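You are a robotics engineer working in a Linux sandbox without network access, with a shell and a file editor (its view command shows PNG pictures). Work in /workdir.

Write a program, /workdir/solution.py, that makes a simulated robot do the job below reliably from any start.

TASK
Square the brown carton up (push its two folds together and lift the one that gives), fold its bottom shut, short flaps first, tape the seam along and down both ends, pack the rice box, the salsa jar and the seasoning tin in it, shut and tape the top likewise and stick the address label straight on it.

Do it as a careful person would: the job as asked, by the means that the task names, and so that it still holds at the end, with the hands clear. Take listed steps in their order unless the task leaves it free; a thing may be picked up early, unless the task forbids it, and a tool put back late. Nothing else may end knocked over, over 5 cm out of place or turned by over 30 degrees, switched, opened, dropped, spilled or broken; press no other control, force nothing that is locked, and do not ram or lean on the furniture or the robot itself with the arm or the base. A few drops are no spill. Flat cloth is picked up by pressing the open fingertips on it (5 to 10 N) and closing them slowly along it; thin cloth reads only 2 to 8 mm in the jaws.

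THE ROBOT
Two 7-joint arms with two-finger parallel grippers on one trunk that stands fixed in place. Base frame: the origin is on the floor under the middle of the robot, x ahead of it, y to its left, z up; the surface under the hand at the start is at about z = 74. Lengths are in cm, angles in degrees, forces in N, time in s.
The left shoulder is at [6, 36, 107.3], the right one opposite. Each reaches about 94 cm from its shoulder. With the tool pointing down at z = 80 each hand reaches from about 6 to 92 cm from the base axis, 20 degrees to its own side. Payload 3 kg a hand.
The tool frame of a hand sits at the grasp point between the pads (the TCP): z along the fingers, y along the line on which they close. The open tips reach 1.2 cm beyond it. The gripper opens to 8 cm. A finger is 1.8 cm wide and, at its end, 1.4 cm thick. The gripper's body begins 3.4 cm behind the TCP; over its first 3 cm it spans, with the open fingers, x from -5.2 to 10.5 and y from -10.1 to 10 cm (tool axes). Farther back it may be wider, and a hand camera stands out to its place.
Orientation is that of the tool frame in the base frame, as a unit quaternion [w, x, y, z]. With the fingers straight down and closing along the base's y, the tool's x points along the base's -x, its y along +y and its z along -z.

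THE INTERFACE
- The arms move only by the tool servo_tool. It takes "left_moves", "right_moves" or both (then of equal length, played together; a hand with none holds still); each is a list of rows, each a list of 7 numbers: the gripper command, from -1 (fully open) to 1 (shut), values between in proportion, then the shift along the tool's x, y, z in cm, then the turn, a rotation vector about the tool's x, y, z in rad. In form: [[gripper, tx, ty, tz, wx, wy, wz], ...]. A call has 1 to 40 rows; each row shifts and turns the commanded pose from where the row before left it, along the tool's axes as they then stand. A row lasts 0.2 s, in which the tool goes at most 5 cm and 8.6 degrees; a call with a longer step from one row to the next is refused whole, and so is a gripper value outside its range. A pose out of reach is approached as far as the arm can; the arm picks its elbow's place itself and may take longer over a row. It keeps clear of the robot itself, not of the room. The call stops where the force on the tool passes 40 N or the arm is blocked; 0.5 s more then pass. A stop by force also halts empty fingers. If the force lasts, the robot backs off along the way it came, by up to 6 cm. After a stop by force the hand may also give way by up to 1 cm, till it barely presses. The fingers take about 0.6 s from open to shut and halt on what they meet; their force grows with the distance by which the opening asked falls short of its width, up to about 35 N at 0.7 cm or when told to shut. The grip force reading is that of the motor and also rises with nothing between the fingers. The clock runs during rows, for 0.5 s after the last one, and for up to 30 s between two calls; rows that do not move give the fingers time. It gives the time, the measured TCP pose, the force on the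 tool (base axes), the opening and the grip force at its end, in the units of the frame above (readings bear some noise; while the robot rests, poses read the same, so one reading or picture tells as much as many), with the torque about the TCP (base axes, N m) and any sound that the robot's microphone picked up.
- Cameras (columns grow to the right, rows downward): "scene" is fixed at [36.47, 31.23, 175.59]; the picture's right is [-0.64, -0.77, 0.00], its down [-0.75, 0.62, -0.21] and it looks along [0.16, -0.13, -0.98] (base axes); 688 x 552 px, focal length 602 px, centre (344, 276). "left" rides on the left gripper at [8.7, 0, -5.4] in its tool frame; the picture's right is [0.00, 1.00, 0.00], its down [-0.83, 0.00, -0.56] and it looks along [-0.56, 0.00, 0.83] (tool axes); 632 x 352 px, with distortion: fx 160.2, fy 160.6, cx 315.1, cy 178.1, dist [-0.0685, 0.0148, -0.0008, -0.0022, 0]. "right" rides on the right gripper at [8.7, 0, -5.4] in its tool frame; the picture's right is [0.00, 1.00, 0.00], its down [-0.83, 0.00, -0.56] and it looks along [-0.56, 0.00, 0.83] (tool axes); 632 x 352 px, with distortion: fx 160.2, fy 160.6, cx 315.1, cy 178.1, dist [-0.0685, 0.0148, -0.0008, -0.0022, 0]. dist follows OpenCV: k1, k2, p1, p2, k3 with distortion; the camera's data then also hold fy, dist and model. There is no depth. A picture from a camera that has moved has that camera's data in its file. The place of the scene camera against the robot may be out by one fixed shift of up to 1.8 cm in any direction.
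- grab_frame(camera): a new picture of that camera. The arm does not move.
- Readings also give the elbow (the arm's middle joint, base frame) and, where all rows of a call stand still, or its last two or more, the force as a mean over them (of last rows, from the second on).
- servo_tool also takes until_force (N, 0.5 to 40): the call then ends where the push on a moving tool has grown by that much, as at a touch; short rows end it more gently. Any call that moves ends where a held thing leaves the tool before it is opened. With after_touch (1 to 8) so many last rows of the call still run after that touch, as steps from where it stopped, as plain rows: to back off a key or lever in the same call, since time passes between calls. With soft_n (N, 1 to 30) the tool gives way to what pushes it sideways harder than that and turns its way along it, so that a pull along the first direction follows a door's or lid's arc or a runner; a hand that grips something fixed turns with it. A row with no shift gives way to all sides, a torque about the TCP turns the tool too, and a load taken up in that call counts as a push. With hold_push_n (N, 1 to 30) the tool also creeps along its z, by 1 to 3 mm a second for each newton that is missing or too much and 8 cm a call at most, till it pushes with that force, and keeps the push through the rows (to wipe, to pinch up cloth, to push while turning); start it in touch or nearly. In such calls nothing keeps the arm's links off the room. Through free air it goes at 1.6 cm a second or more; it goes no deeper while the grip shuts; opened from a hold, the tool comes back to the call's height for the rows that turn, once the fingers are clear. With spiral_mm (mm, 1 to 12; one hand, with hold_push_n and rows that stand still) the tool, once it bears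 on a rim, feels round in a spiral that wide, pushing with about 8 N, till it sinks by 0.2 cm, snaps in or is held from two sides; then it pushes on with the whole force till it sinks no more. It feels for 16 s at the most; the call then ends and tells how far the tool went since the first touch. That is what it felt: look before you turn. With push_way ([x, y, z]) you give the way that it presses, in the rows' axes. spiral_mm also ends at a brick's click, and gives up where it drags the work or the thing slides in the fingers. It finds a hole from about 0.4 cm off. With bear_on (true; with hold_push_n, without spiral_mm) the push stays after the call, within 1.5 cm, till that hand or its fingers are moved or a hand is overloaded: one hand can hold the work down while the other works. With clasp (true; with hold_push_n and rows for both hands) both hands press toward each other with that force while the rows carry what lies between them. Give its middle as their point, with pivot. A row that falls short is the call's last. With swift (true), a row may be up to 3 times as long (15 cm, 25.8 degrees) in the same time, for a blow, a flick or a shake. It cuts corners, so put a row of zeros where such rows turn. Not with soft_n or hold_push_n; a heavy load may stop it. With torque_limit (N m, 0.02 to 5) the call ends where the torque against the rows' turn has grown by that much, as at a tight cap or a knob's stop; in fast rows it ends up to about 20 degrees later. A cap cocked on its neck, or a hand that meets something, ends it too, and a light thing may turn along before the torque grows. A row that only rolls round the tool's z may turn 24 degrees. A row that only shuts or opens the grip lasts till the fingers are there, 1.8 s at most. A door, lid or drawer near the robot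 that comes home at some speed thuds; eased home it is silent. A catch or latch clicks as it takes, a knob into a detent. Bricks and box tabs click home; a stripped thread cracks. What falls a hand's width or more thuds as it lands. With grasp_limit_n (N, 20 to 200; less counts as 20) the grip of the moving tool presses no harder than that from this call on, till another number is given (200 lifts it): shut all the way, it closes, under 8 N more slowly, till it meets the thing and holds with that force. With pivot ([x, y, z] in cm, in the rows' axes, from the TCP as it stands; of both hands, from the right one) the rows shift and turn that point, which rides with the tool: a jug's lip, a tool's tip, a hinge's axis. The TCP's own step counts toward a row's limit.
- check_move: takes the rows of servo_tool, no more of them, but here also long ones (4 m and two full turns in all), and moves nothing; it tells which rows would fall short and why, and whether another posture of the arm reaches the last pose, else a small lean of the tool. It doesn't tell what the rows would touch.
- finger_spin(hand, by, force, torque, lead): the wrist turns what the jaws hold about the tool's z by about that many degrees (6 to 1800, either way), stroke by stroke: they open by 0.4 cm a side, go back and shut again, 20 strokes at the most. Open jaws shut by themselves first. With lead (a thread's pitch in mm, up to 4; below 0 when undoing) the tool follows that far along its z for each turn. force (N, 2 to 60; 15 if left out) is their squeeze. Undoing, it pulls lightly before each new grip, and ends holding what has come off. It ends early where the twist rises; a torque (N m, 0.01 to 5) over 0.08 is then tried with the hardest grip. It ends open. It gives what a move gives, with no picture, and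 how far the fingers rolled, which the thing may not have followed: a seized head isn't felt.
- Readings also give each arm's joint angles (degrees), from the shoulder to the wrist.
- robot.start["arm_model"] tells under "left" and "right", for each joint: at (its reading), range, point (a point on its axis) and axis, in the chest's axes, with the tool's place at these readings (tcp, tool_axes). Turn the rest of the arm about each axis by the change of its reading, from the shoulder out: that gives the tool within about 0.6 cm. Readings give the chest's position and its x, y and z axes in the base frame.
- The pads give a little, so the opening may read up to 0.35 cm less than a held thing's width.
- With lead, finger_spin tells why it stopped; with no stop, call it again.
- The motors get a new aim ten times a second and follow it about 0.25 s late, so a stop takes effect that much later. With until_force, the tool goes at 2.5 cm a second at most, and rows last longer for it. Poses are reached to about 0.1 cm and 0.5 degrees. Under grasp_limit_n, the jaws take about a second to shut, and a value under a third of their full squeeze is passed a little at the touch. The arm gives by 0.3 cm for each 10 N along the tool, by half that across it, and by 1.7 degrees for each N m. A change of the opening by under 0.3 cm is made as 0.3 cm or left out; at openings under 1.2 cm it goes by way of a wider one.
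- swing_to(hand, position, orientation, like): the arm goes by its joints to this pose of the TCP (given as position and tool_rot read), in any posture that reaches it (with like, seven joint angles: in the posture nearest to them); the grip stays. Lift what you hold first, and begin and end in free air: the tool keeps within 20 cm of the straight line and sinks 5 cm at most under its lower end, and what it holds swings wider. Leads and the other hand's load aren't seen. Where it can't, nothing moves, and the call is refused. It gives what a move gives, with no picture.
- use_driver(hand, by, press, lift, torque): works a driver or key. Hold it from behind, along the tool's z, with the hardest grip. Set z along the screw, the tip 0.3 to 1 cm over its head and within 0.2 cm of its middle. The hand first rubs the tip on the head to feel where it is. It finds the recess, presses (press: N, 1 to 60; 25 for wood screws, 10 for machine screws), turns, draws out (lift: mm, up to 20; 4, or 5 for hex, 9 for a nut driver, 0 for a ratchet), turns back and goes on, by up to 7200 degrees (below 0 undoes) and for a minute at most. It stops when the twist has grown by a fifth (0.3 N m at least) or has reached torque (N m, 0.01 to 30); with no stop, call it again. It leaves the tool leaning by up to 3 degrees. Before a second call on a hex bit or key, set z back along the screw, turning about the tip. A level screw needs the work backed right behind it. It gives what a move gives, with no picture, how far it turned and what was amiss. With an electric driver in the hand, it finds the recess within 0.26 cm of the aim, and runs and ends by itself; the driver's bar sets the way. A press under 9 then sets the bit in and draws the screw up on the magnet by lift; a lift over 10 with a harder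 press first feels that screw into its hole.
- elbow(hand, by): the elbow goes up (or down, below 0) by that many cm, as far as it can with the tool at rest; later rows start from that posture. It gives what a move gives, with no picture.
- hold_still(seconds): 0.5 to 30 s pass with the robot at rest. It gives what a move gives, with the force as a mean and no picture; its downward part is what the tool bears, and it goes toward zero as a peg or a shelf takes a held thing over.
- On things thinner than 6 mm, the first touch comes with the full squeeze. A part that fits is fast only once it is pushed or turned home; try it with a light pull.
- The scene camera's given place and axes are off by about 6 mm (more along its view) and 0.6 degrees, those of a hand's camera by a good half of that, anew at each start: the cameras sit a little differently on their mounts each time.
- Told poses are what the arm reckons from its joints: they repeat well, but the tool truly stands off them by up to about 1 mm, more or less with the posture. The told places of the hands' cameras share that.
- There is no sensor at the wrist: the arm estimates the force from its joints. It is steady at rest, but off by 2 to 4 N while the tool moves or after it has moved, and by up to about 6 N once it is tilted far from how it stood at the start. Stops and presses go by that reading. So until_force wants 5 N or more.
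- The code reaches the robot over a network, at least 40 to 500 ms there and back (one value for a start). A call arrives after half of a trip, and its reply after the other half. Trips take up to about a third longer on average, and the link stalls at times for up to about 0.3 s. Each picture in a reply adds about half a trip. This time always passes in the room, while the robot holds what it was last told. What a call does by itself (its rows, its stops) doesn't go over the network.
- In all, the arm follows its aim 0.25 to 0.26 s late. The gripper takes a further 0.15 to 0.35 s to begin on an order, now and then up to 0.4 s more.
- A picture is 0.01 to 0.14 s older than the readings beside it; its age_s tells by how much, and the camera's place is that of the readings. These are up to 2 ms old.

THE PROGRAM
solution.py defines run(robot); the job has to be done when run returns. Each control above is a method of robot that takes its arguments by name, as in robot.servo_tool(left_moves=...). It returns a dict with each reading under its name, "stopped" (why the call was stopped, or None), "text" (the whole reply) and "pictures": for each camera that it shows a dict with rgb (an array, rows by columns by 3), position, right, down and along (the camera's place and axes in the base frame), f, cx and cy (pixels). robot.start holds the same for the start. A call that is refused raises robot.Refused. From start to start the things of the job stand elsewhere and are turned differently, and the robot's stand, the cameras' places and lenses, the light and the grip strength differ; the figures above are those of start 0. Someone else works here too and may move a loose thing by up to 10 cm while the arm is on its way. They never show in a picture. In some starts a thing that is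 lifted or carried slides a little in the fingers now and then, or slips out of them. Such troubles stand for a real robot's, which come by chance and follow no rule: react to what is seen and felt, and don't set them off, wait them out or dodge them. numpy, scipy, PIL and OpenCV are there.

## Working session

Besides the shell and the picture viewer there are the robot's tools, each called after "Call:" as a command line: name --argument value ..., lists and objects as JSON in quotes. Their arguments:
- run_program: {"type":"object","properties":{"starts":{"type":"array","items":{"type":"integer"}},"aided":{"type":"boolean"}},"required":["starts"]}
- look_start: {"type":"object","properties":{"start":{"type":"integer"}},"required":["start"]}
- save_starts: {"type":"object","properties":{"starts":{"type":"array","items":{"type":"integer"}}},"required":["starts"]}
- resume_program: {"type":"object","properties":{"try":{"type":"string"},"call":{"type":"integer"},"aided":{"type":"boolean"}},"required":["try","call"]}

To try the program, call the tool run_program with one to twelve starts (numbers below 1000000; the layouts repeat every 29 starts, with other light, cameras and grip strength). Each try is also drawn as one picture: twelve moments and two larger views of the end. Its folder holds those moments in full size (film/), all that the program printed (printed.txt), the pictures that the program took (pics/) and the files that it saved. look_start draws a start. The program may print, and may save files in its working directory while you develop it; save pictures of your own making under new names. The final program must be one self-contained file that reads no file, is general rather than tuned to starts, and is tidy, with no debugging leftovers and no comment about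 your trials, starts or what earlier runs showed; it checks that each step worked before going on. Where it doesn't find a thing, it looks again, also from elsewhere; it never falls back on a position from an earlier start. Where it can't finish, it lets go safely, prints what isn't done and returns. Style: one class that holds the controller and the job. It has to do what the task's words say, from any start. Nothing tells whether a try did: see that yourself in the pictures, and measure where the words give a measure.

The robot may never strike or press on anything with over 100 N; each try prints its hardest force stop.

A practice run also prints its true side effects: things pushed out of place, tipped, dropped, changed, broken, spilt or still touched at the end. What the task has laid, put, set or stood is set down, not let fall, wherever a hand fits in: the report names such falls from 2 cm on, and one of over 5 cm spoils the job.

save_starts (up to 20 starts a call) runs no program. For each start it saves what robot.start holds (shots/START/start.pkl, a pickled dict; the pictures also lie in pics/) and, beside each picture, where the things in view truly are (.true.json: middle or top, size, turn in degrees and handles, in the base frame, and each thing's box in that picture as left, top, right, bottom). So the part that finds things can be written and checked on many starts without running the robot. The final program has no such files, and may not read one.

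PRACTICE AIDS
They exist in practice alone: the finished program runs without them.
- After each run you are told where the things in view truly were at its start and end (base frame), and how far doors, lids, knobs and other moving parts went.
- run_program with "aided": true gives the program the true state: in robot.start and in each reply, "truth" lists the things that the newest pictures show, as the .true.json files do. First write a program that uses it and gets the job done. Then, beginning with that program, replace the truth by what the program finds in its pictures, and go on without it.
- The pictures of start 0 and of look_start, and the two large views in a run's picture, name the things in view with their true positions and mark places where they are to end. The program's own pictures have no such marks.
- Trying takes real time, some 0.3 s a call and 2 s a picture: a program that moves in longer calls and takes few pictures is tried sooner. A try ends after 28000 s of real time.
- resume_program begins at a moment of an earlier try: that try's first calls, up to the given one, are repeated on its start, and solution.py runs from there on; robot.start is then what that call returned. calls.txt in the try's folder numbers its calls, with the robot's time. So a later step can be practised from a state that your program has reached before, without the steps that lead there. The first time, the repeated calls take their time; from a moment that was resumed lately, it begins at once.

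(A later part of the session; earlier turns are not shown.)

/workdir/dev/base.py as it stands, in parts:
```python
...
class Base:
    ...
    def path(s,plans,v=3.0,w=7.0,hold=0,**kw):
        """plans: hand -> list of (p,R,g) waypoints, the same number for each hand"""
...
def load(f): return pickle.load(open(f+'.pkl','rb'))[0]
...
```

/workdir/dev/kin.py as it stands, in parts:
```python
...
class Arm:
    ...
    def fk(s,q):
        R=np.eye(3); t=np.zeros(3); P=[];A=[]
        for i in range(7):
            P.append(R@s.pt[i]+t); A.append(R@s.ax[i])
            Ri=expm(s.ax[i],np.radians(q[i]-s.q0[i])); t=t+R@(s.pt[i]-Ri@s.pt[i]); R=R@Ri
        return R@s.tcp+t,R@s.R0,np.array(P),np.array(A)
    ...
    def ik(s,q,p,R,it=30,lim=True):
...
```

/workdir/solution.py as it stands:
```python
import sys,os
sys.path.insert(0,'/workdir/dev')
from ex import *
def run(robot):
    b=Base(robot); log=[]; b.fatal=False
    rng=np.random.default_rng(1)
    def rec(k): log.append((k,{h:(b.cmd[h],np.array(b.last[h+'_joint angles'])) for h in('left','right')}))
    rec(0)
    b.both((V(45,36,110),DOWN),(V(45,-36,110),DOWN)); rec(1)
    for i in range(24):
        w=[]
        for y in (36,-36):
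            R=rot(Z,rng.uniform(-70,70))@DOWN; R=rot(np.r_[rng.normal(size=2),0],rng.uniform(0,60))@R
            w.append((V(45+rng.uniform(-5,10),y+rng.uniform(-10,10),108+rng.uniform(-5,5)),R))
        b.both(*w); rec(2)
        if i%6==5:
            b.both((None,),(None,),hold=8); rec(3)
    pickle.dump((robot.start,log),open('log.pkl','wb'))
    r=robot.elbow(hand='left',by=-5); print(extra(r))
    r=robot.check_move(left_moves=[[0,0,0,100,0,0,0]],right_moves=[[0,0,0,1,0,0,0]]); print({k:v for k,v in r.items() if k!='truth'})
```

```bash
cd /workdir; cat > dev/iktest.py <<'EOF'
import sys; sys.path.insert(0,'/workdir/dev')
from kin import *
import glob
st,log=pickle.load(open(sorted(glob.glob('runs/*/log.pkl'))[-1],'rb'))
for h in ('left','right'):
    A=Arm(st,h); print(h)
    for (k0,a),(k,b) in zip(log,log[1:]):
        (p0,R0),q=a[h]; (p1,R1),q1=b[h]; rv=Rot.from_matrix(R0.T@R1).as_rotvec()
        for s in np.linspace(0,1,21)[1:]: q,ok=A.ik(q,p0+(p1-p0)*s,R0@Rot.from_rotvec(rv*s).as_matrix())
        print(k,q1.round(0),(q1-q).round(0),'fk err %.2f'%np.linalg.norm(A.fk(q1)[0]-p1))
EOF
python3 dev/iktest.py | head -45; ls -la --time-style=full-iso runs/017*/solution.py runs/017*/film.png
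```

```text
left
1 [-20. -30.  17. 143.   9.  66.  -8.] [ 1.  0. -1. -0. -1. -0.  1.] fk err 0.14
2 [-30. -12.  50. 127. -33. 100.  24.] [-1. -0.  1.  0. -0. -0.  0.] fk err 0.11
2 [-15. -32.  29. 142.  -9.  72. -15.] [-1. -0.  0.  0.  0. -0. -1.] fk err 0.05
2 [-19.   8.  19. 100.  -6. 110. -47.] [ 1.  0. -1. -0.  0. -0. -0.] fk err 0.11
2 [-18. -19.  15. 135.  39.  68. -54.] [ 1.  0. -1. -0. -0. -0. -0.] fk err 0.08
2 [-39. -56.  30. 159.  34.  61.  18.] [-0.  0.  0. -0.  0.  0. -0.] fk err 0.10
2 [-21. -58.   9. 167.  39.  46. -38.] [-1.  0.  0. -0.  1.  0. -1.] fk err 0.15
3 [-21. -58.   9. 167.  39.  46. -38.] [ 0.  0. -0.  0.  0. -0. -0.] fk err 0.09
2 [-26. -38.  26. 161.   1.  38. -64.] [ 1.  1. -1. -0. -1. -0.  0.] fk err 0.09
2 [-41. -32.  50. 167.  40. -11.   2.] [-0.  0. -0. -0. -0. -0. -0.] fk err 0.18
2 [-62. -50.  59. 144.  21.  63.  15.] [-1. -1.  1.  0.  1. -0. -1.] fk err 0.09
2 [-42. -34.  30. 148.  14.  45. -64.] [ 0.  0. -0. -0.  0. -0. -0.] fk err 0.11
2 [-62. -41.  67. 131.   7.  67.  -5.] [-0.  0.  0.  0. -0. -0. -0.] fk err 0.08
2 [-59. -30.  49. 130.  38.  72.   6.] [ 1.  1. -0. -0. -1. -1.  0.] fk err 0.14
3 [-59. -30.  49. 130.  38.  72.   6.] [-0.  0.  0. -0. -0. -0. -0.] fk err 0.10
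2 [-45. -67.  60. 163.  66.  39.  32.] [-0.  0.  0.  0.  0. -0. -1.] fk err 0.08
2 [-46. -61.  52. 169. 111.  25. -28.] [ 0.  0.  1. -0. -2. -1.  3.] fk err 0.58
2 [-52. -54.  44. 160.  63.  46. -55.] [ 2.  2. -1. -1. -3. -1.  3.] fk err 0.48
2 [-63. -40.  58. 144.  69.  76.  26.] [-1.  0.  1. -1. -0.  1.  2.] fk err 0.53
2 [-54. -55.  51. 144.  43.  82.   3.] [-1.  1.  1. -1. -0.  1.  1.] fk err 0.45
2 [-47. -25.  48. 137.  26.  67. -80.] [-0.  1.  1. -1. -1.  1.  1.] fk err 0.44
3 [-47. -25.  48. 137.  26.  67. -80.] [-0.  1.  1. -1. -1.  1.  1.] fk err 0.49
2 [-53. -56.  51. 147.  42.  81.  -1.] [-0.  1.  0. -1. -0.  1.  1.] fk err 0.56
2 [-65. -61.  53. 140.  48.  82.  31.] [-1.  1.  1. -1. -0.  1.  1.] fk err 0.50
2 [-58. -24.  46. 129.  19.  69. -78.] [-1.  1.  1. -1. -1.  1.  1.] fk err 0.54
2 [-63. -64.  56. 143.  44.  87.  30.] [-1.  1.  0. -1. -0.  1.  1.] fk err 0.44
2 [-29. -59.  40. 163.  27.  37. -75.] [-0.  1.  0. -1. -1.  1.  1.] fk err 0.50
2 [-24. -16.  23. 140.  33.  87. -85.] [ 1.  1. -0. -1.  0.  1.  1.] fk err 0.58
3 [-25. -16.  23. 140.  33.  87. -85.] [ 0.  1.  0. -1.  1.  1.  1.] fk err 0.52
right
1 [ 20. -31. -18. 143. -10.  67.   8.] [-1.  0.  1.  0.  0. -0. -1.] fk err 0.03
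2 [ 20.  -1. -37. 115.  24. 104.  -6.] [-1. -0.  1.  0.  0. -0. -0.] fk err 0.04
2 [ 19.  14. -36. 110.  37. 110.   6.] [-0.  0.  0. -0. -0.  0.  0.] fk err 0.06
2 [ 24. -22. -13. 139.  -8.  59.  80.] [ 2. -0. -1. -0. -1.  0.  1.] fk err 0.16
2 [ 26. -70. -56. 168. -44.  30. -16.] [ 0. -0. -0. -0. -1.  0.  1.] fk err 0.15
2 [ 51. -27. -50. 158. -46.   6.  -5.] [-1.  1.  1.  0.  2. -1. -1.] fk err 0.10
2 [ 48. -38. -48. 140. -38.  58. -25.] [ 1. -0. -1. -0. -0.  0. -0.] fk err 0.15
3 [ 48. -38. -48. 140. -38.  58. -25.] [ 0.  0. -0. -0.  0.  0. -0.] fk err 0.11
2 [ 27. -49. -20. 166. -40.  46.  50.] [ 0.  0. -0. -0. -0.  0.  0.] fk err 0.05
2 [ 29. -44. -39. 156. -41.  54.  12.] [-0.  0.  0. -0.  0.  0. -1.] fk err 0.10
2 [ 44. -46. -55. 155. -28.  43.   2.] [ 0. -0. -0. -0.  0.  0.  0.] fk err 0.12
2 [  22.  -26.  -29.  156. -124.   16.   67.] [ 2. -0. -2.  0.  1.  0. -1.] fk err 0.10
2 [ 37. -41. -32. 164. -35.  32.  30.] [-0.  0.  0. -0.  1. -0. -1.] fk err 0.15
2 [ 57. -40. -49. 151. -17.  49.   5.] [-0.  0.  0. -0.  1. -0. -1.] fk err 0.07
-rw-r--r-- 1 agent agent 1374083 1970-01-01 00:00:00.000000000 +0000 runs/017_start28/film.png
-rw-r--r-- 1 agent agent     937 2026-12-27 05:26:58.411673927 +0000 runs/017_start28/solution.py
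```

```bash
cd /workdir && ls && cat dev/base.py && cat dev/ex.py && cat dev/kin.py
```

```text
dev
pics
runs
shots
solution.py
start0
import numpy as np, cv2, time, pickle, json
from scipy.spatial.transform import Rotation as Rot
np.set_printoptions(precision=2, suppress=True, linewidth=160)
X,Y,Z=np.eye(3)
def unit(v):
    v=np.asarray(v,float); return v/np.linalg.norm(v)
def rot(axis,deg): return Rot.from_rotvec(unit(axis)*np.radians(deg)).as_matrix()
def frame(z,x=None,y=None):
    z=unit(z)
    if x is not None:
        x=unit(np.asarray(x,float)-np.dot(x,z)*z); y=np.cross(z,x)
    else:
        y=unit(np.asarray(y,float)-np.dot(y,z)*z); x=np.cross(y,z)
    return np.column_stack([x,y,z])
DOWN=frame(-Z,x=-X)
def down(yaw=0): return rot(Z,yaw)@DOWN
def V(*a): return np.array(a,float)
def extra(rep):
    known=('position','tool_rot','force','wrist_torque','grip_width','joint angles','elbow','axes','time','z of')
    return [l for l in rep['text'].split('\n') if not l.split(':')[0].endswith(known)]
class Base:
    fatal=True
    def __init__(s,robot):
        s.r=robot; s.last=robot.start; s.truth={}
        s.g={}
        for h in('left','right'):
            w=robot.start[h+'_grip_width']; s.g[h]=-1.0 if w>7.8 else 1.0
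        s.note(robot.start); s.cmd={h:(s.pos(h),s.ori(h)) for h in('left','right')}
    def note(s,rep):
        if 'left_position' in rep: s.last=rep
        tr=rep.get('truth')
        if tr:
            if isinstance(tr,dict): tr=tr.get('things',tr)
            for t in tr: s.truth[t['name']]=t
        return rep
    def pos(s,h): return np.array(s.last[h+'_position'],float)
    def ori(s,h):
        w,x,y,z=s.last[h+'_tool_rot']; return Rot.from_quat([x,y,z,w]).as_matrix()
    def force(s,h): return np.array(s.last[h+'_force'],float)
    def width(s,h): return s.last[h+'_grip_width']
    def path(s,plans,v=3.0,w=7.0,hold=0,**kw):
        """plans: hand -> list of (p,R,g) waypoints, the same number for each hand"""
        cur={h:s.cmd[h] for h in plans}; rows={h:[] for h in plans}
        n_wp=len(next(iter(plans.values())))
        for i in range(n_wp):
            n=1; tg={}
            for h in plans:
                wp=plans[h][i]; p0,R0=cur[h]
                p=p0 if wp[0] is None else np.asarray(wp[0],float); R=R0 if len(wp)<2 or wp[1] is None else wp[1]
                if len(wp)>2 and wp[2] is not None: s.g[h]=wp[2]
                rv=Rot.from_matrix(R0.T@R).as_rotvec(); tg[h]=(p,R,rv)
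                n=max(n,int(np.ceil(np.linalg.norm(p-p0)/v-1e-6)),int(np.ceil(np.degrees(np.linalg.norm(rv))/w-1e-6)))
            for h in plans:
                p,R,rv=tg[h]; p0,R0=cur[h]
                for k in range(n):
                    Rk=R0@Rot.from_rotvec(rv*k/n).as_matrix()
                    rows[h].append([float(s.g[h]),*map(float,Rk.T@(p-p0)/n),*map(float,rv/n)])
                cur[h]=(p,R)
        for h in plans: rows[h]+=[[float(s.g[h]),0,0,0,0,0,0]]*hold
        N=len(next(iter(rows.values())))
        for a in range(0,N,40):
            rep=s.note(s.r.servo_tool(**{h+'_moves':rows[h][a:a+40] for h in plans},**kw))
            if rep['stopped']: break
        for h in plans:
            s.cmd[h]=cur[h] if not rep['stopped'] and not kw.get('hold_push_n') and not kw.get('soft_n') else (s.pos(h),s.ori(h))
            if np.linalg.norm(s.cmd[h][0]-s.pos(h))>1.5:
                print('  !! short',h,s.cmd[h][0],s.pos(h),s.last[h+'_joint angles'],extra(rep)); s.cmd[h]=(s.pos(h),s.ori(h))
                if s.fatal: raise SystemExit
        return rep
    def go(s,h,p=None,R=None,g=None,**kw): return s.path({h:[(p,R,g)]},**kw)
    def both(s,L,Rr,**kw): return s.path({'left':[L],'right':[Rr]},**kw)
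    def grip(s,h,g,**kw): return s.go(h,None,None,g,hold=3,**kw)
    def snap(s,cam,name=None):
        rep=s.note(s.r.grab_frame(camera=cam)); pic=rep['pictures'][cam]
        if name:
            cv2.imwrite(name+'.png',pic['rgb'][:,:,::-1]); pickle.dump((pic,rep.get('truth')),open(name+'.pkl','wb'))
        return pic
    def st(s,tag=''):
        L=s.last
        print(tag,'t=%.1f'%L['time'],*[f"| {h[0]} {s.pos(h)} F{s.force(h)} w{L[h+'_grip_width']} g{L[h+'_finger_force']}" for h in('left','right')],(L.get('stopped') or '')[:75],L.get('sound') or '')
    def lookat(s,h,target,along,dist,xhint=None,**kw):
        along=unit(along)
        al=unit([-0.5627,0,0.8266]); dn=unit([-0.8266,0,-0.5627])
        Ct=np.column_stack([[0,1,0],dn,al])
        d=unit(np.asarray(xhint,float)-np.dot(xhint,along)*along)
        Cw=np.column_stack([np.cross(d,along),d,along])
        R=Cw@Ct.T
        p=np.asarray(target)-along*dist-R@V(8.7,0,-5.4)
        return p,R
def project(pic,P):
    P=np.asarray(P,float); d=P-pic['position']
    z=d@pic['along']; x=(d@pic['right'])/z; y=(d@pic['down'])/z
    if 'dist' in pic:
        k1,k2,p1,p2,k3=pic['dist']; r2=x*x+y*y; k=1+k1*r2+k2*r2*r2+k3*r2**3
        x,y=x*k+2*p1*x*y+p2*(r2+2*x*x), y*k+p1*(r2+2*y*y)+2*p2*x*y
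    return np.stack([pic['cx']+pic['f']*x,pic['cy']+pic.get('fy',pic['f'])*y],-1)
def ray(pic,uv):
    uv=np.asarray(uv,float); x=(uv[...,0]-pic['cx'])/pic['f']; y=(uv[...,1]-pic['cy'])/pic.get('fy',pic['f'])
    if 'dist' in pic:
        k1,k2,p1,p2,k3=pic['dist']; x0,y0=x,y
        for _ in range(30):
            r2=x*x+y*y; k=1+k1*r2+k2*r2*r2+k3*r2**3
            x,y=(x0-2*p1*x*y-p2*(r2+2*x*x))/k,(y0-p1*(r2+2*y*y)-2*p2*x*y)/k
    return x[...,None]*pic['right']+y[...,None]*pic['down']+pic['along']
def rectify(pic,o,ex,ey,xr,yr,s,grid=1):
    xs=np.arange(xr[0],xr[1],1/s); ys=np.arange(yr[1],yr[0],-1/s)
    P=np.asarray(o)+xs[None,:,None]*np.asarray(ex)+ys[:,None,None]*np.asarray(ey)
    uv=project(pic,P).astype(np.float32)
    im=cv2.remap(pic['rgb'][:,:,::-1].copy(),uv[...,0],uv[...,1],cv2.INTER_CUBIC)
    im=np.clip(im*1.5,0,255).astype(np.uint8)
    if grid:
        for x in np.arange(np.ceil(xr[0]/grid)*grid,xr[1],grid):
            for y in np.arange(np.ceil(yr[0]/grid)*grid,yr[1],grid):
                cv2.circle(im,(int((x-xr[0])*s),int((yr[1]-y)*s)),1,(0,255,0) if (x%5==0 and y%5==0) else (255,255,0),-1)
            if x%(2*grid)==0: cv2.putText(im,'%g'%x,(int((x-xr[0])*s)-4,10),0,0.35,(0,255,255),1)
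        for y in np.arange(np.ceil(yr[0]/grid)*grid,yr[1],grid):
            if y%(2*grid)==0: cv2.putText(im,'%g'%y,(0,int((yr[1]-y)*s)+4),0,0.35,(0,255,255),1)
    return im
def load(f): return pickle.load(open(f+'.pkl','rb'))[0]
def carton(b,tag=''):
    tr={t['name']:t for t in b.last.get('truth',[])}
    o=''
    for n,t in sorted(tr.items()):
        if 'carton' in n and 'now' in t:
            k=''.join(w[:2] if i==0 else w[0].upper() for i,w in enumerate(n.split()[2:4])); o+=f" {k}{t['now']:.0f}"
    t=tr.get('brown carton')
    if t: o+=f" | {t['centre']} y{t['yaw']} t{t['tilt']}"
    print('   ',tag,o)
Base.carton=carton
from base import *
def square(b,cx,y0,top=150,shift=11.5):
    g=0.0
    def W(th,psi,e,sh=0,tl=None,tr=None):
        t,p=np.radians(th),np.radians(psi); a=t-p
        H=V(cx,y0+sh,74.35)
        FL=H+23*V(0,np.cos(p),np.sin(p)); FR=H+16*V(0,-np.cos(a),np.sin(a))
        if tl is None: tl=np.interp(th-psi,[30,80],[0,45])
        if tr is None: tr=np.interp(psi,[20,70],[0,45])
        RL=rot(X,-tl)@frame(-Z,x=Y); RR=rot(X,tr)@frame(-Z,x=-Y)
        k=np.interp(th,[2,60],[0,0.3])
        pl=FL+Y*(k-e)-RL@V(-0.9,0,np.interp(psi,[0,10],[1.0,0.4])); pr=FR-Y*(k-e)-RR@V(-0.9,0,0.45)
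        return (pl,RL,g),(pr,RR,g)
    l,r=W(2,0,-1.0)
    b.path({'left':[(l[0]+Z*20,l[1],g),(l[0]+Z*2,),l],'right':[(r[0]+Z*20,r[1],g),(r[0]+Z*2,),r]})
    b.both(*W(2,0,1.05),hold=2,v=0.5); b.st()
    def psi(th): return np.interp(th,[10,30,50,90,130,160],[0,6,20,37,55,68])
    def sweep(ws,tag):
        b.path({'left':[w[0] for w in ws],'right':[w[1] for w in ws]},hold=2,v=1.0); b.st(tag); b.carton()
    def sh(t): return np.interp(t,[50,125],[0,shift])
    f=lambda ths:[W(t,psi(t),np.interp(t,[6,12,20,30,50],[1.05,.7,.4,.25,0]),sh(t)) for t in ths]
    sweep(f([4,6,9,12,16,20,25,30,35,40,45,50]),50)
    sweep(f(range(55,121,5)),120)
    sweep(f(list(range(125,top,5))+[top]),top); b.note(b.r.hold_still(seconds=25)); b.carton()
    sweep([W(t,np.interp(t,[95,top],[60,psi(top)]),0,shift,tl=45,tr=45) for t in range(125,99,-5)],100)
    sweep([W(t,p,0,shift,tl=45,tr=tr) for t,p,tr in ((97,65,42),(95,72,38),(93,80,35),(92,86,34))],92)
    l,r=b.cmd['left'][0],b.cmd['right'][0]
    b.both((l+Y*6,),(r-Y*2,),v=0.5,hold=2); b.st(); b.carton()
    b.both((l+Y*9+Z*3,),(r-Y*3+Z*14,)); b.carton(); b.snap('scene','s2')
def roll(b,c,grip_off,c2,a0=-45,a1=45,t=50,half=8.2,lift=3,sq=0.7):
    """c: carton centre now; c2: its centre after"""
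    g=0.0-0.65
    def W(cc,a,d,turned):
        out=[]
        for sg in (1,-1):
            R=rot(Y,a)@rot(X,-sg*t)@frame(-Z,x=sg*Y)
            out.append((cc+rot(Y,turned)@grip_off+Y*sg*(half+d)-R@V(-0.9,0,1.2),R,g))
        return out
    def run(ws,tag,**kw):
        b.path({'left':[w[0] for w in ws],'right':[w[1] for w in ws]},hold=2,**kw); b.st(tag); b.carton()
    run([W(c+Z*8,a0,8,0),W(c,a0,6,0)],'pre')
    run([W(c,a0,-sq,0)],'clasp',v=0.7)
    hi=max(c[2],c2[2],74+17.5)+0.5
    ws=[W(V(c[0],c[1],hi),a0,-sq,0)]
    for k in np.linspace(0,1,16)[1:]:
        cc=c+(c2-c)*k; cc[2]=hi; ws.append(W(cc,a0+(a1-a0)*k,-sq,(a1-a0)*k))
    run(ws,'turned',v=2)
    run([W(c2+Z*0.1,a1,-sq,a1-a0)],'down',v=1)
    run([W(c2+Z*0.1,a1,3,a1-a0),W(c2+Z*12,a1,5,a1-a0)],'free',v=1.5)
def both_path(b,ws,tag='',**kw):
    r=b.path({'left':[w[0] for w in ws],'right':[w[1] for w in ws]},**kw); b.st(tag); b.carton(); return r
def standup(b,c,c2,t=30):
    def W(cc,a,back,g,lean=0):
        out=[]
        for sg,dz in ((1,6.5),(-1,-4)):
            R=rot(Y,a)@rot(Y,-(90-t))@DOWN
            p=cc+rot(Y,a)@V(-12.2,sg*7.95+lean*dz,dz)-R@V(0,0,back)
            out.append((p,R,g))
        return out
    up=lambda w,d:[(x[0]+Z*d,x[1],x[2]) for x in w]
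    both_path(b,[[(b.pos('left')+V(-5,3,8),),(b.pos('right')+V(-5,-3,14),)],[(c+V(-19,20,18),),(c+V(-19,-20,8),)]],'x')
    both_path(b,[W(c,0,6,-0.3,.14),W(c,0,0,-0.3,.14)],'at',v=2)
    both_path(b,[W(c,0,0,1,.14)],'grip',hold=4)
    hi=74+17.8
    ws=[W(V(c[0],c[1],hi),0,0,1)]
    for k in np.linspace(0,1,16)[1:]:
        cc=c+(c2-c)*k; cc[2]=hi; ws.append(W(cc,90*k,0,1))
    both_path(b,ws,'turned',v=2)
    both_path(b,[W(c2+Z*0.1,90,0,1)],'down',v=1,hold=1)
    both_path(b,[W(c2+Z*0.1,90,0,0)],'open',hold=3)
    both_path(b,[up(W(c2,90,0,0),5)],'up')
def show(b,*keys):
    for t in b.last['truth']:
        if any(k in t['name'] for k in keys): print('     ',t['name'][6:],t.get('centre'),t.get('pivot'),t.get('axis'))
from base import *
def expm(a,t):
    x,y,z=a; K=np.array([[0,-z,y],[z,0,-x],[-y,x,0]]); return np.eye(3)+np.sin(t)*K+(1-np.cos(t))*K@K
class Arm:
    def __init__(s,start,h):
        m=start['arm_model'][h]; c=np.array(start['chest position'])
        s.q0=np.array(m['at']); s.lim=np.array(m['range']); s.pt=np.array(m['point'])+c
        s.ax=np.array([unit(a) for a in m['axis']]); s.tcp=np.array(m['tcp'])+c
        s.R0=Rot.from_matrix(np.array(m['tool_axes']).T).as_matrix()
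    def fk(s,q):
        R=np.eye(3); t=np.zeros(3); P=[];A=[]
        for i in range(7):
            P.append(R@s.pt[i]+t); A.append(R@s.ax[i])
            Ri=expm(s.ax[i],np.radians(q[i]-s.q0[i])); t=t+R@(s.pt[i]-Ri@s.pt[i]); R=R@Ri
        return R@s.tcp+t,R@s.R0,np.array(P),np.array(A)
    def jac(s,q):
        p,R,P,A=s.fk(q); return p,R,np.vstack([np.cross(A,p-P).T/100,A.T])
    def ik(s,q,p,R,it=30,lim=True):
        q=np.array(q,float)
        for _ in range(it):
            pp,RR,J=s.jac(q); e=np.r_[(p-pp)/100,Rot.from_matrix(R@RR.T).as_rotvec()]
            if np.linalg.norm(e)<2e-4: return q,True
            dq=J.T@np.linalg.solve(J@J.T+1e-5*np.eye(6),e); dq*=min(1,0.3/np.abs(dq).max())
            q=q+np.degrees(dq)
            if lim: q=np.clip(q,s.lim[:,0],s.lim[:,1])
        return q,False
```

View /workdir/start0/pics/000_scene.png

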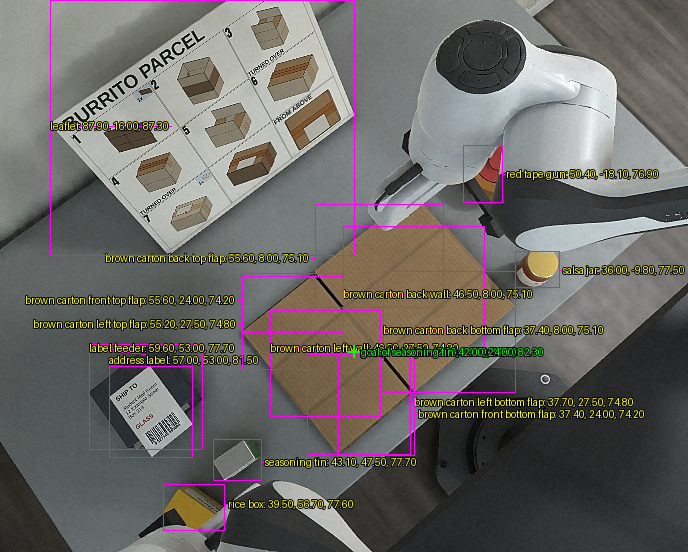

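```bash
cd /workdir && python3 -c "
import pickle,numpy as np
s=pickle.load(open('shots/28/start.pkl','rb'))
print(s.keys())
for h in ('left','right'):
    m=s['arm_model'][h]
    for k,v in m.items(): print(h,k,np.round(v,2).tolist() if k!='x' else v)
print(s['chest position'],s['chest axes'])
"; cat runs/011_start28/calls.txt | cut -c1-150; python3 -c "
import json
for t in json.load(open('/workdir/shots/28/pics/000_scene.true.json')): print(t)" | cut -c1-260
```

```text
dict_keys(['stopped', 'text', 'time', 'left_position', 'left_tool_rot', 'left_force', 'left_wrist_torque', 'left_grip_width', 'left_finger_force', 'left_joint angles', 'left_elbow', 'right_position', 'right_tool_rot', 'right_force', 'right_wrist_torque', 'right_grip_width', 'right_finger_force', 'right_joint angles', 'right_elbow', 'chest position', 'chest axes', 'pictures', 'arm_model'])
left at [-33.02, -26.92, 0.31, 155.55, 0.19, 51.41, -32.82]
left range [[-164.0, 164.0], [-99.0, 99.0], [-164.0, 164.0], [6.0, 174.0], [-164.0, 164.0], [-33.0, 179.0], [-209.0, 119.0]]
left point [[6.0, 36.0, 0.0], [6.0, 36.0, 0.0], [-6.0, 28.2, 28.17], [0.19, 32.17, 31.91], [29.74, 51.22, 14.38], [29.74, 51.22, 14.38], [37.12, 55.99, 3.68]]
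left axis [[0.0, 0.0, -1.0], [-0.54, 0.84, 0.0], [0.38, 0.25, -0.89], [-0.54, 0.84, 0.0], [-0.66, -0.42, 0.62], [-0.54, 0.84, -0.0], [0.0, 0.0, 1.0]]
1 4.6 s servo_tool
2 6.7 s servo_tool
3 11.0 s servo_tool
4 17.6 s servo_tool
5 19.5 s servo_tool
6 45.2 s hold_still
7 48.6 s servo_tool
8 52.3 s servo_tool
9 55.8 s servo_tool
10 57.5 s servo_tool
11 57.6 s grab_frame
12 63.3 s servo_tool
13 66.4 s servo_tool
14 71.2 s servo_tool
15 73.3 s servo_tool
16 76.8 s servo_tool
17 77.0 s grab_frame
time_s
thingsTraceback (most recent call last):
  File "<string>", line 7, in <module>
    for k,v in m.items(): print(h,k,np.round(v,2).tolist() if k!='x' else v)
                                    ~~~~~~~~^^^^^
    return _wrapfunc(a, 'round', decimals=decimals, out=out)
    return _wrapit(obj, method, *args, **kwds)
    result = getattr(arr, method)(*args, **kwds)
numpy._core._exceptions._UFuncOutputCastingError: Cannot cast ufunc 'multiply' output from dtype('float64') to dtype('bool') with casting rule 'same_kind'
```

```bash
cd /workdir && python3 -c "
import pickle,numpy as np,json
s=pickle.load(open('shots/28/start.pkl','rb'))
for h in ('left','right'):
    m=s['arm_model'][h]
    for k,v in m.items(): print(h,k,v)
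print(s['chest position'],s['chest axes'])
for t in json.load(open('/workdir/shots/28/pics/000_scene.true.json'))['things']: print({k:v for k,v in t.items() if k not in('box',)})" | cut -c1-300
```

```text
left at [-33.02, -26.92, 0.31, 155.55, 0.19, 51.41, -32.82]
left range [[-164.0, 164.0], [-99.0, 99.0], [-164.0, 164.0], [6.0, 174.0], [-164.0, 164.0], [-33.0, 179.0], [-209.0, 119.0]]
left point [[6.0, 36.0, 0.0], [6.0, 36.0, 0.0], [-6.0, 28.2, 28.17], [0.19, 32.17, 31.91], [29.74, 51.22, 14.38], [29.74, 51.22, 14.38], [37.12, 55.99, 3.68]]
left axis [[0.0, 0.0, -1.0], [-0.5449, 0.8385, 0.0], [0.3797, 0.2467, -0.8916], [-0.5408, 0.8411, 0.0025], [-0.6563, -0.4238, 0.6243], [-0.5426, 0.84, -0.0002], [0.0004, 0.0005, 1.0]]
left slides [False, False, False, False, False, False, False]
left tcp [37.12, 55.98, -6.32]
left tool_axes [[-1.0, -0.0006, 0.0004], [-0.0006, 1.0, -0.0005], [-0.0004, -0.0005, -1.0]]
right at [41.68, 11.53, 5.53, 106.2, -1.22, 62.34, 47.59]
right range [[-164.0, 164.0], [-99.0, 99.0], [-164.0, 164.0], [6.0, 174.0], [-164.0, 164.0], [-33.0, 179.0], [-209.0, 119.0]]
right point [[6.0, -36.0, 0.0], [6.0, -36.0, 0.0], [10.72, -31.8, 30.96], [16.2, -25.85, 29.32], [41.81, 2.0, 18.79], [41.81, 2.0, 18.79], [47.73, 8.51, 8.08]]
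right axis [[0.0, 0.0, 1.0], [-0.665, 0.7469, 0.0], [0.1493, 0.133, 0.9798], [-0.7324, 0.6806, 0.0193], [0.5962, 0.6548, -0.4645], [-0.7393, 0.6734, 0.0004], [-0.0005, 0.0, -1.0]]
right slides [False, False, False, False, False, False, False]
right tcp [47.72, 8.51, -1.92]
right tool_axes [[-1.0, -0.0015, 0.0005], [-0.0015, 1.0, 0.0], [-0.0005, 0.0, -1.0]]
[0.03, 0.02, 107.3] [[1.0, 0.0004, 0.0], [-0.0004, 1.0, 0.0], [0.0, 0.0, 1.0]]
{'name': 'brown carton', 'centre': [51.5, 24.0, 74.2], 'size': [23.0, 10.1, 0.4], 'yaw': -90.0, 'tilt': 0, 'foot_top_z': [74.0, 74.3]}
{'name': 'rice box', 'centre': [50.7, 58.5, 77.6], 'size': [10.5, 4.0, 7.2], 'yaw': -49.0, 'tilt': 0, 'foot_top_z': [74.0, 81.2]}
{'name': 'brown carton inside', 'top': [47.0, 24.0, 82.3], 'size': [21.8, 14.8], 'yaw': -90.0}
{'name': 'salsa jar', 'centre': [41.0, -9.8, 77.5], 'size': [5.4, 5.4, 7.0], 'yaw': -90.0, 'tilt': 0, 'foot_top_z': [74.0, 81.0]}
{'name': 'seasoning tin', 'centre': [65.2, 42.9, 77.7], 'size': [5.6, 3.4, 7.4], 'yaw': -22.0, 'tilt': 0, 'foot_top_z': [74.0, 81.4]}
{'name': 'address label', 'centre': [62.0, 53.0, 81.5], 'size': [7.6, 11.4, 0.0], 'yaw': -90.0, 'tilt': 0, 'foot_top_z': [81.4, 81.6]}
{'name': 'brown carton back wall', 'centre': [51.5, 8.0, 75.1], 'moves': 'turns', 'axis': [-1.0, 0.0, 0.0], 'pivot': [51.5, -3.5, 74.9], 'now': 178.0, 'shut_open': [90.0, 0.0]}
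{'name': 'brown carton back bottom flap', 'centre': [42.4, 8.0, 75.1], 'handles': [[39.1, 4.3, 75.1]], 'moves': 'turns', 'axis': [0.0, -1.0, 0.0], 'pivot': [46.4, 8.0, 75.1], 'now': 0.0, 'shut_open': [90.0, 0.0]}
{'name': 'brown carton back top flap', 'centre': [60.6, 8.0, 75.1], 'handles': [[63.9, 8.0, 75.1]], 'moves': 'turns', 'axis': [0.0, 1.0, 0.0], 'pivot': [56.6, 8.0, 75.1], 'now': 0.0, 'shut_open': [90.0, 0.0]}
{'name': 'brown carton front bottom flap', 'centre': [42.4, 24.0, 74.2], 'handles': [[39.1, 27.7, 74.2]], 'moves': 'turns', 'axis': [0.0, 1.0, 0.0], 'pivot': [46.4, 24.0, 74.2], 'now': 0.0, 'shut_open': [90.0, 0.0]}
{'name': 'brown carton left wall', 'centre': [51.5, 27.5, 74.8], 'moves': 'turns', 'axis': [-1.0, 0.0, 0.0], 'pivot': [51.5, 19.5, 74.9], 'now': 2.0, 'shut_open': [90.0, 0.0]}
{'name': 'brown carton left bottom flap', 'centre': [42.7, 27.5, 74.8], 'handles': [[39.5, 25.0, 74.9]], 'moves': 'turns', 'axis': [0.0, -1.0, 0.03], 'pivot': [46.8, 27.5, 74.8], 'now': 0.0, 'shut_open': [90.0, 0.0]}
{'name': 'label feeder', 'centre': [64.6, 53.0, 77.7], 'size': [12.0, 11.8, 7.5], 'yaw': -90.0, 'tilt': 0, 'foot_top_z': [74.0, 81.5]}
{'name': 'brown carton front top flap', 'centre': [60.6, 24.0, 74.2], 'handles': [[63.9, 24.0, 74.2]], 'moves': 'turns', 'axis': [0.0, -1.0, 0.0], 'pivot': [56.6, 24.0, 74.2], 'now': 0.0, 'shut_open': [90.0, 0.0]}
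{'name': 'brown carton left top flap', 'centre': [60.2, 27.5, 74.8], 'handles': [[63.5, 27.5, 74.8]], 'moves': 'turns', 'axis': [0.0, 1.0, -0.03], 'pivot': [56.2, 27.5, 74.8], 'now': 0.0, 'shut_open': [90.0, 0.0]}
{'name': 'red tape gun', 'centre': [55.4, -18.1, 76.9], 'size': [30.7, 12.5, 5.8], 'yaw': 10.0, 'tilt': 0, 'foot_top_z': [74.0, 79.8], 'handles': [[46.5, -21.4, 76.9]]}
```

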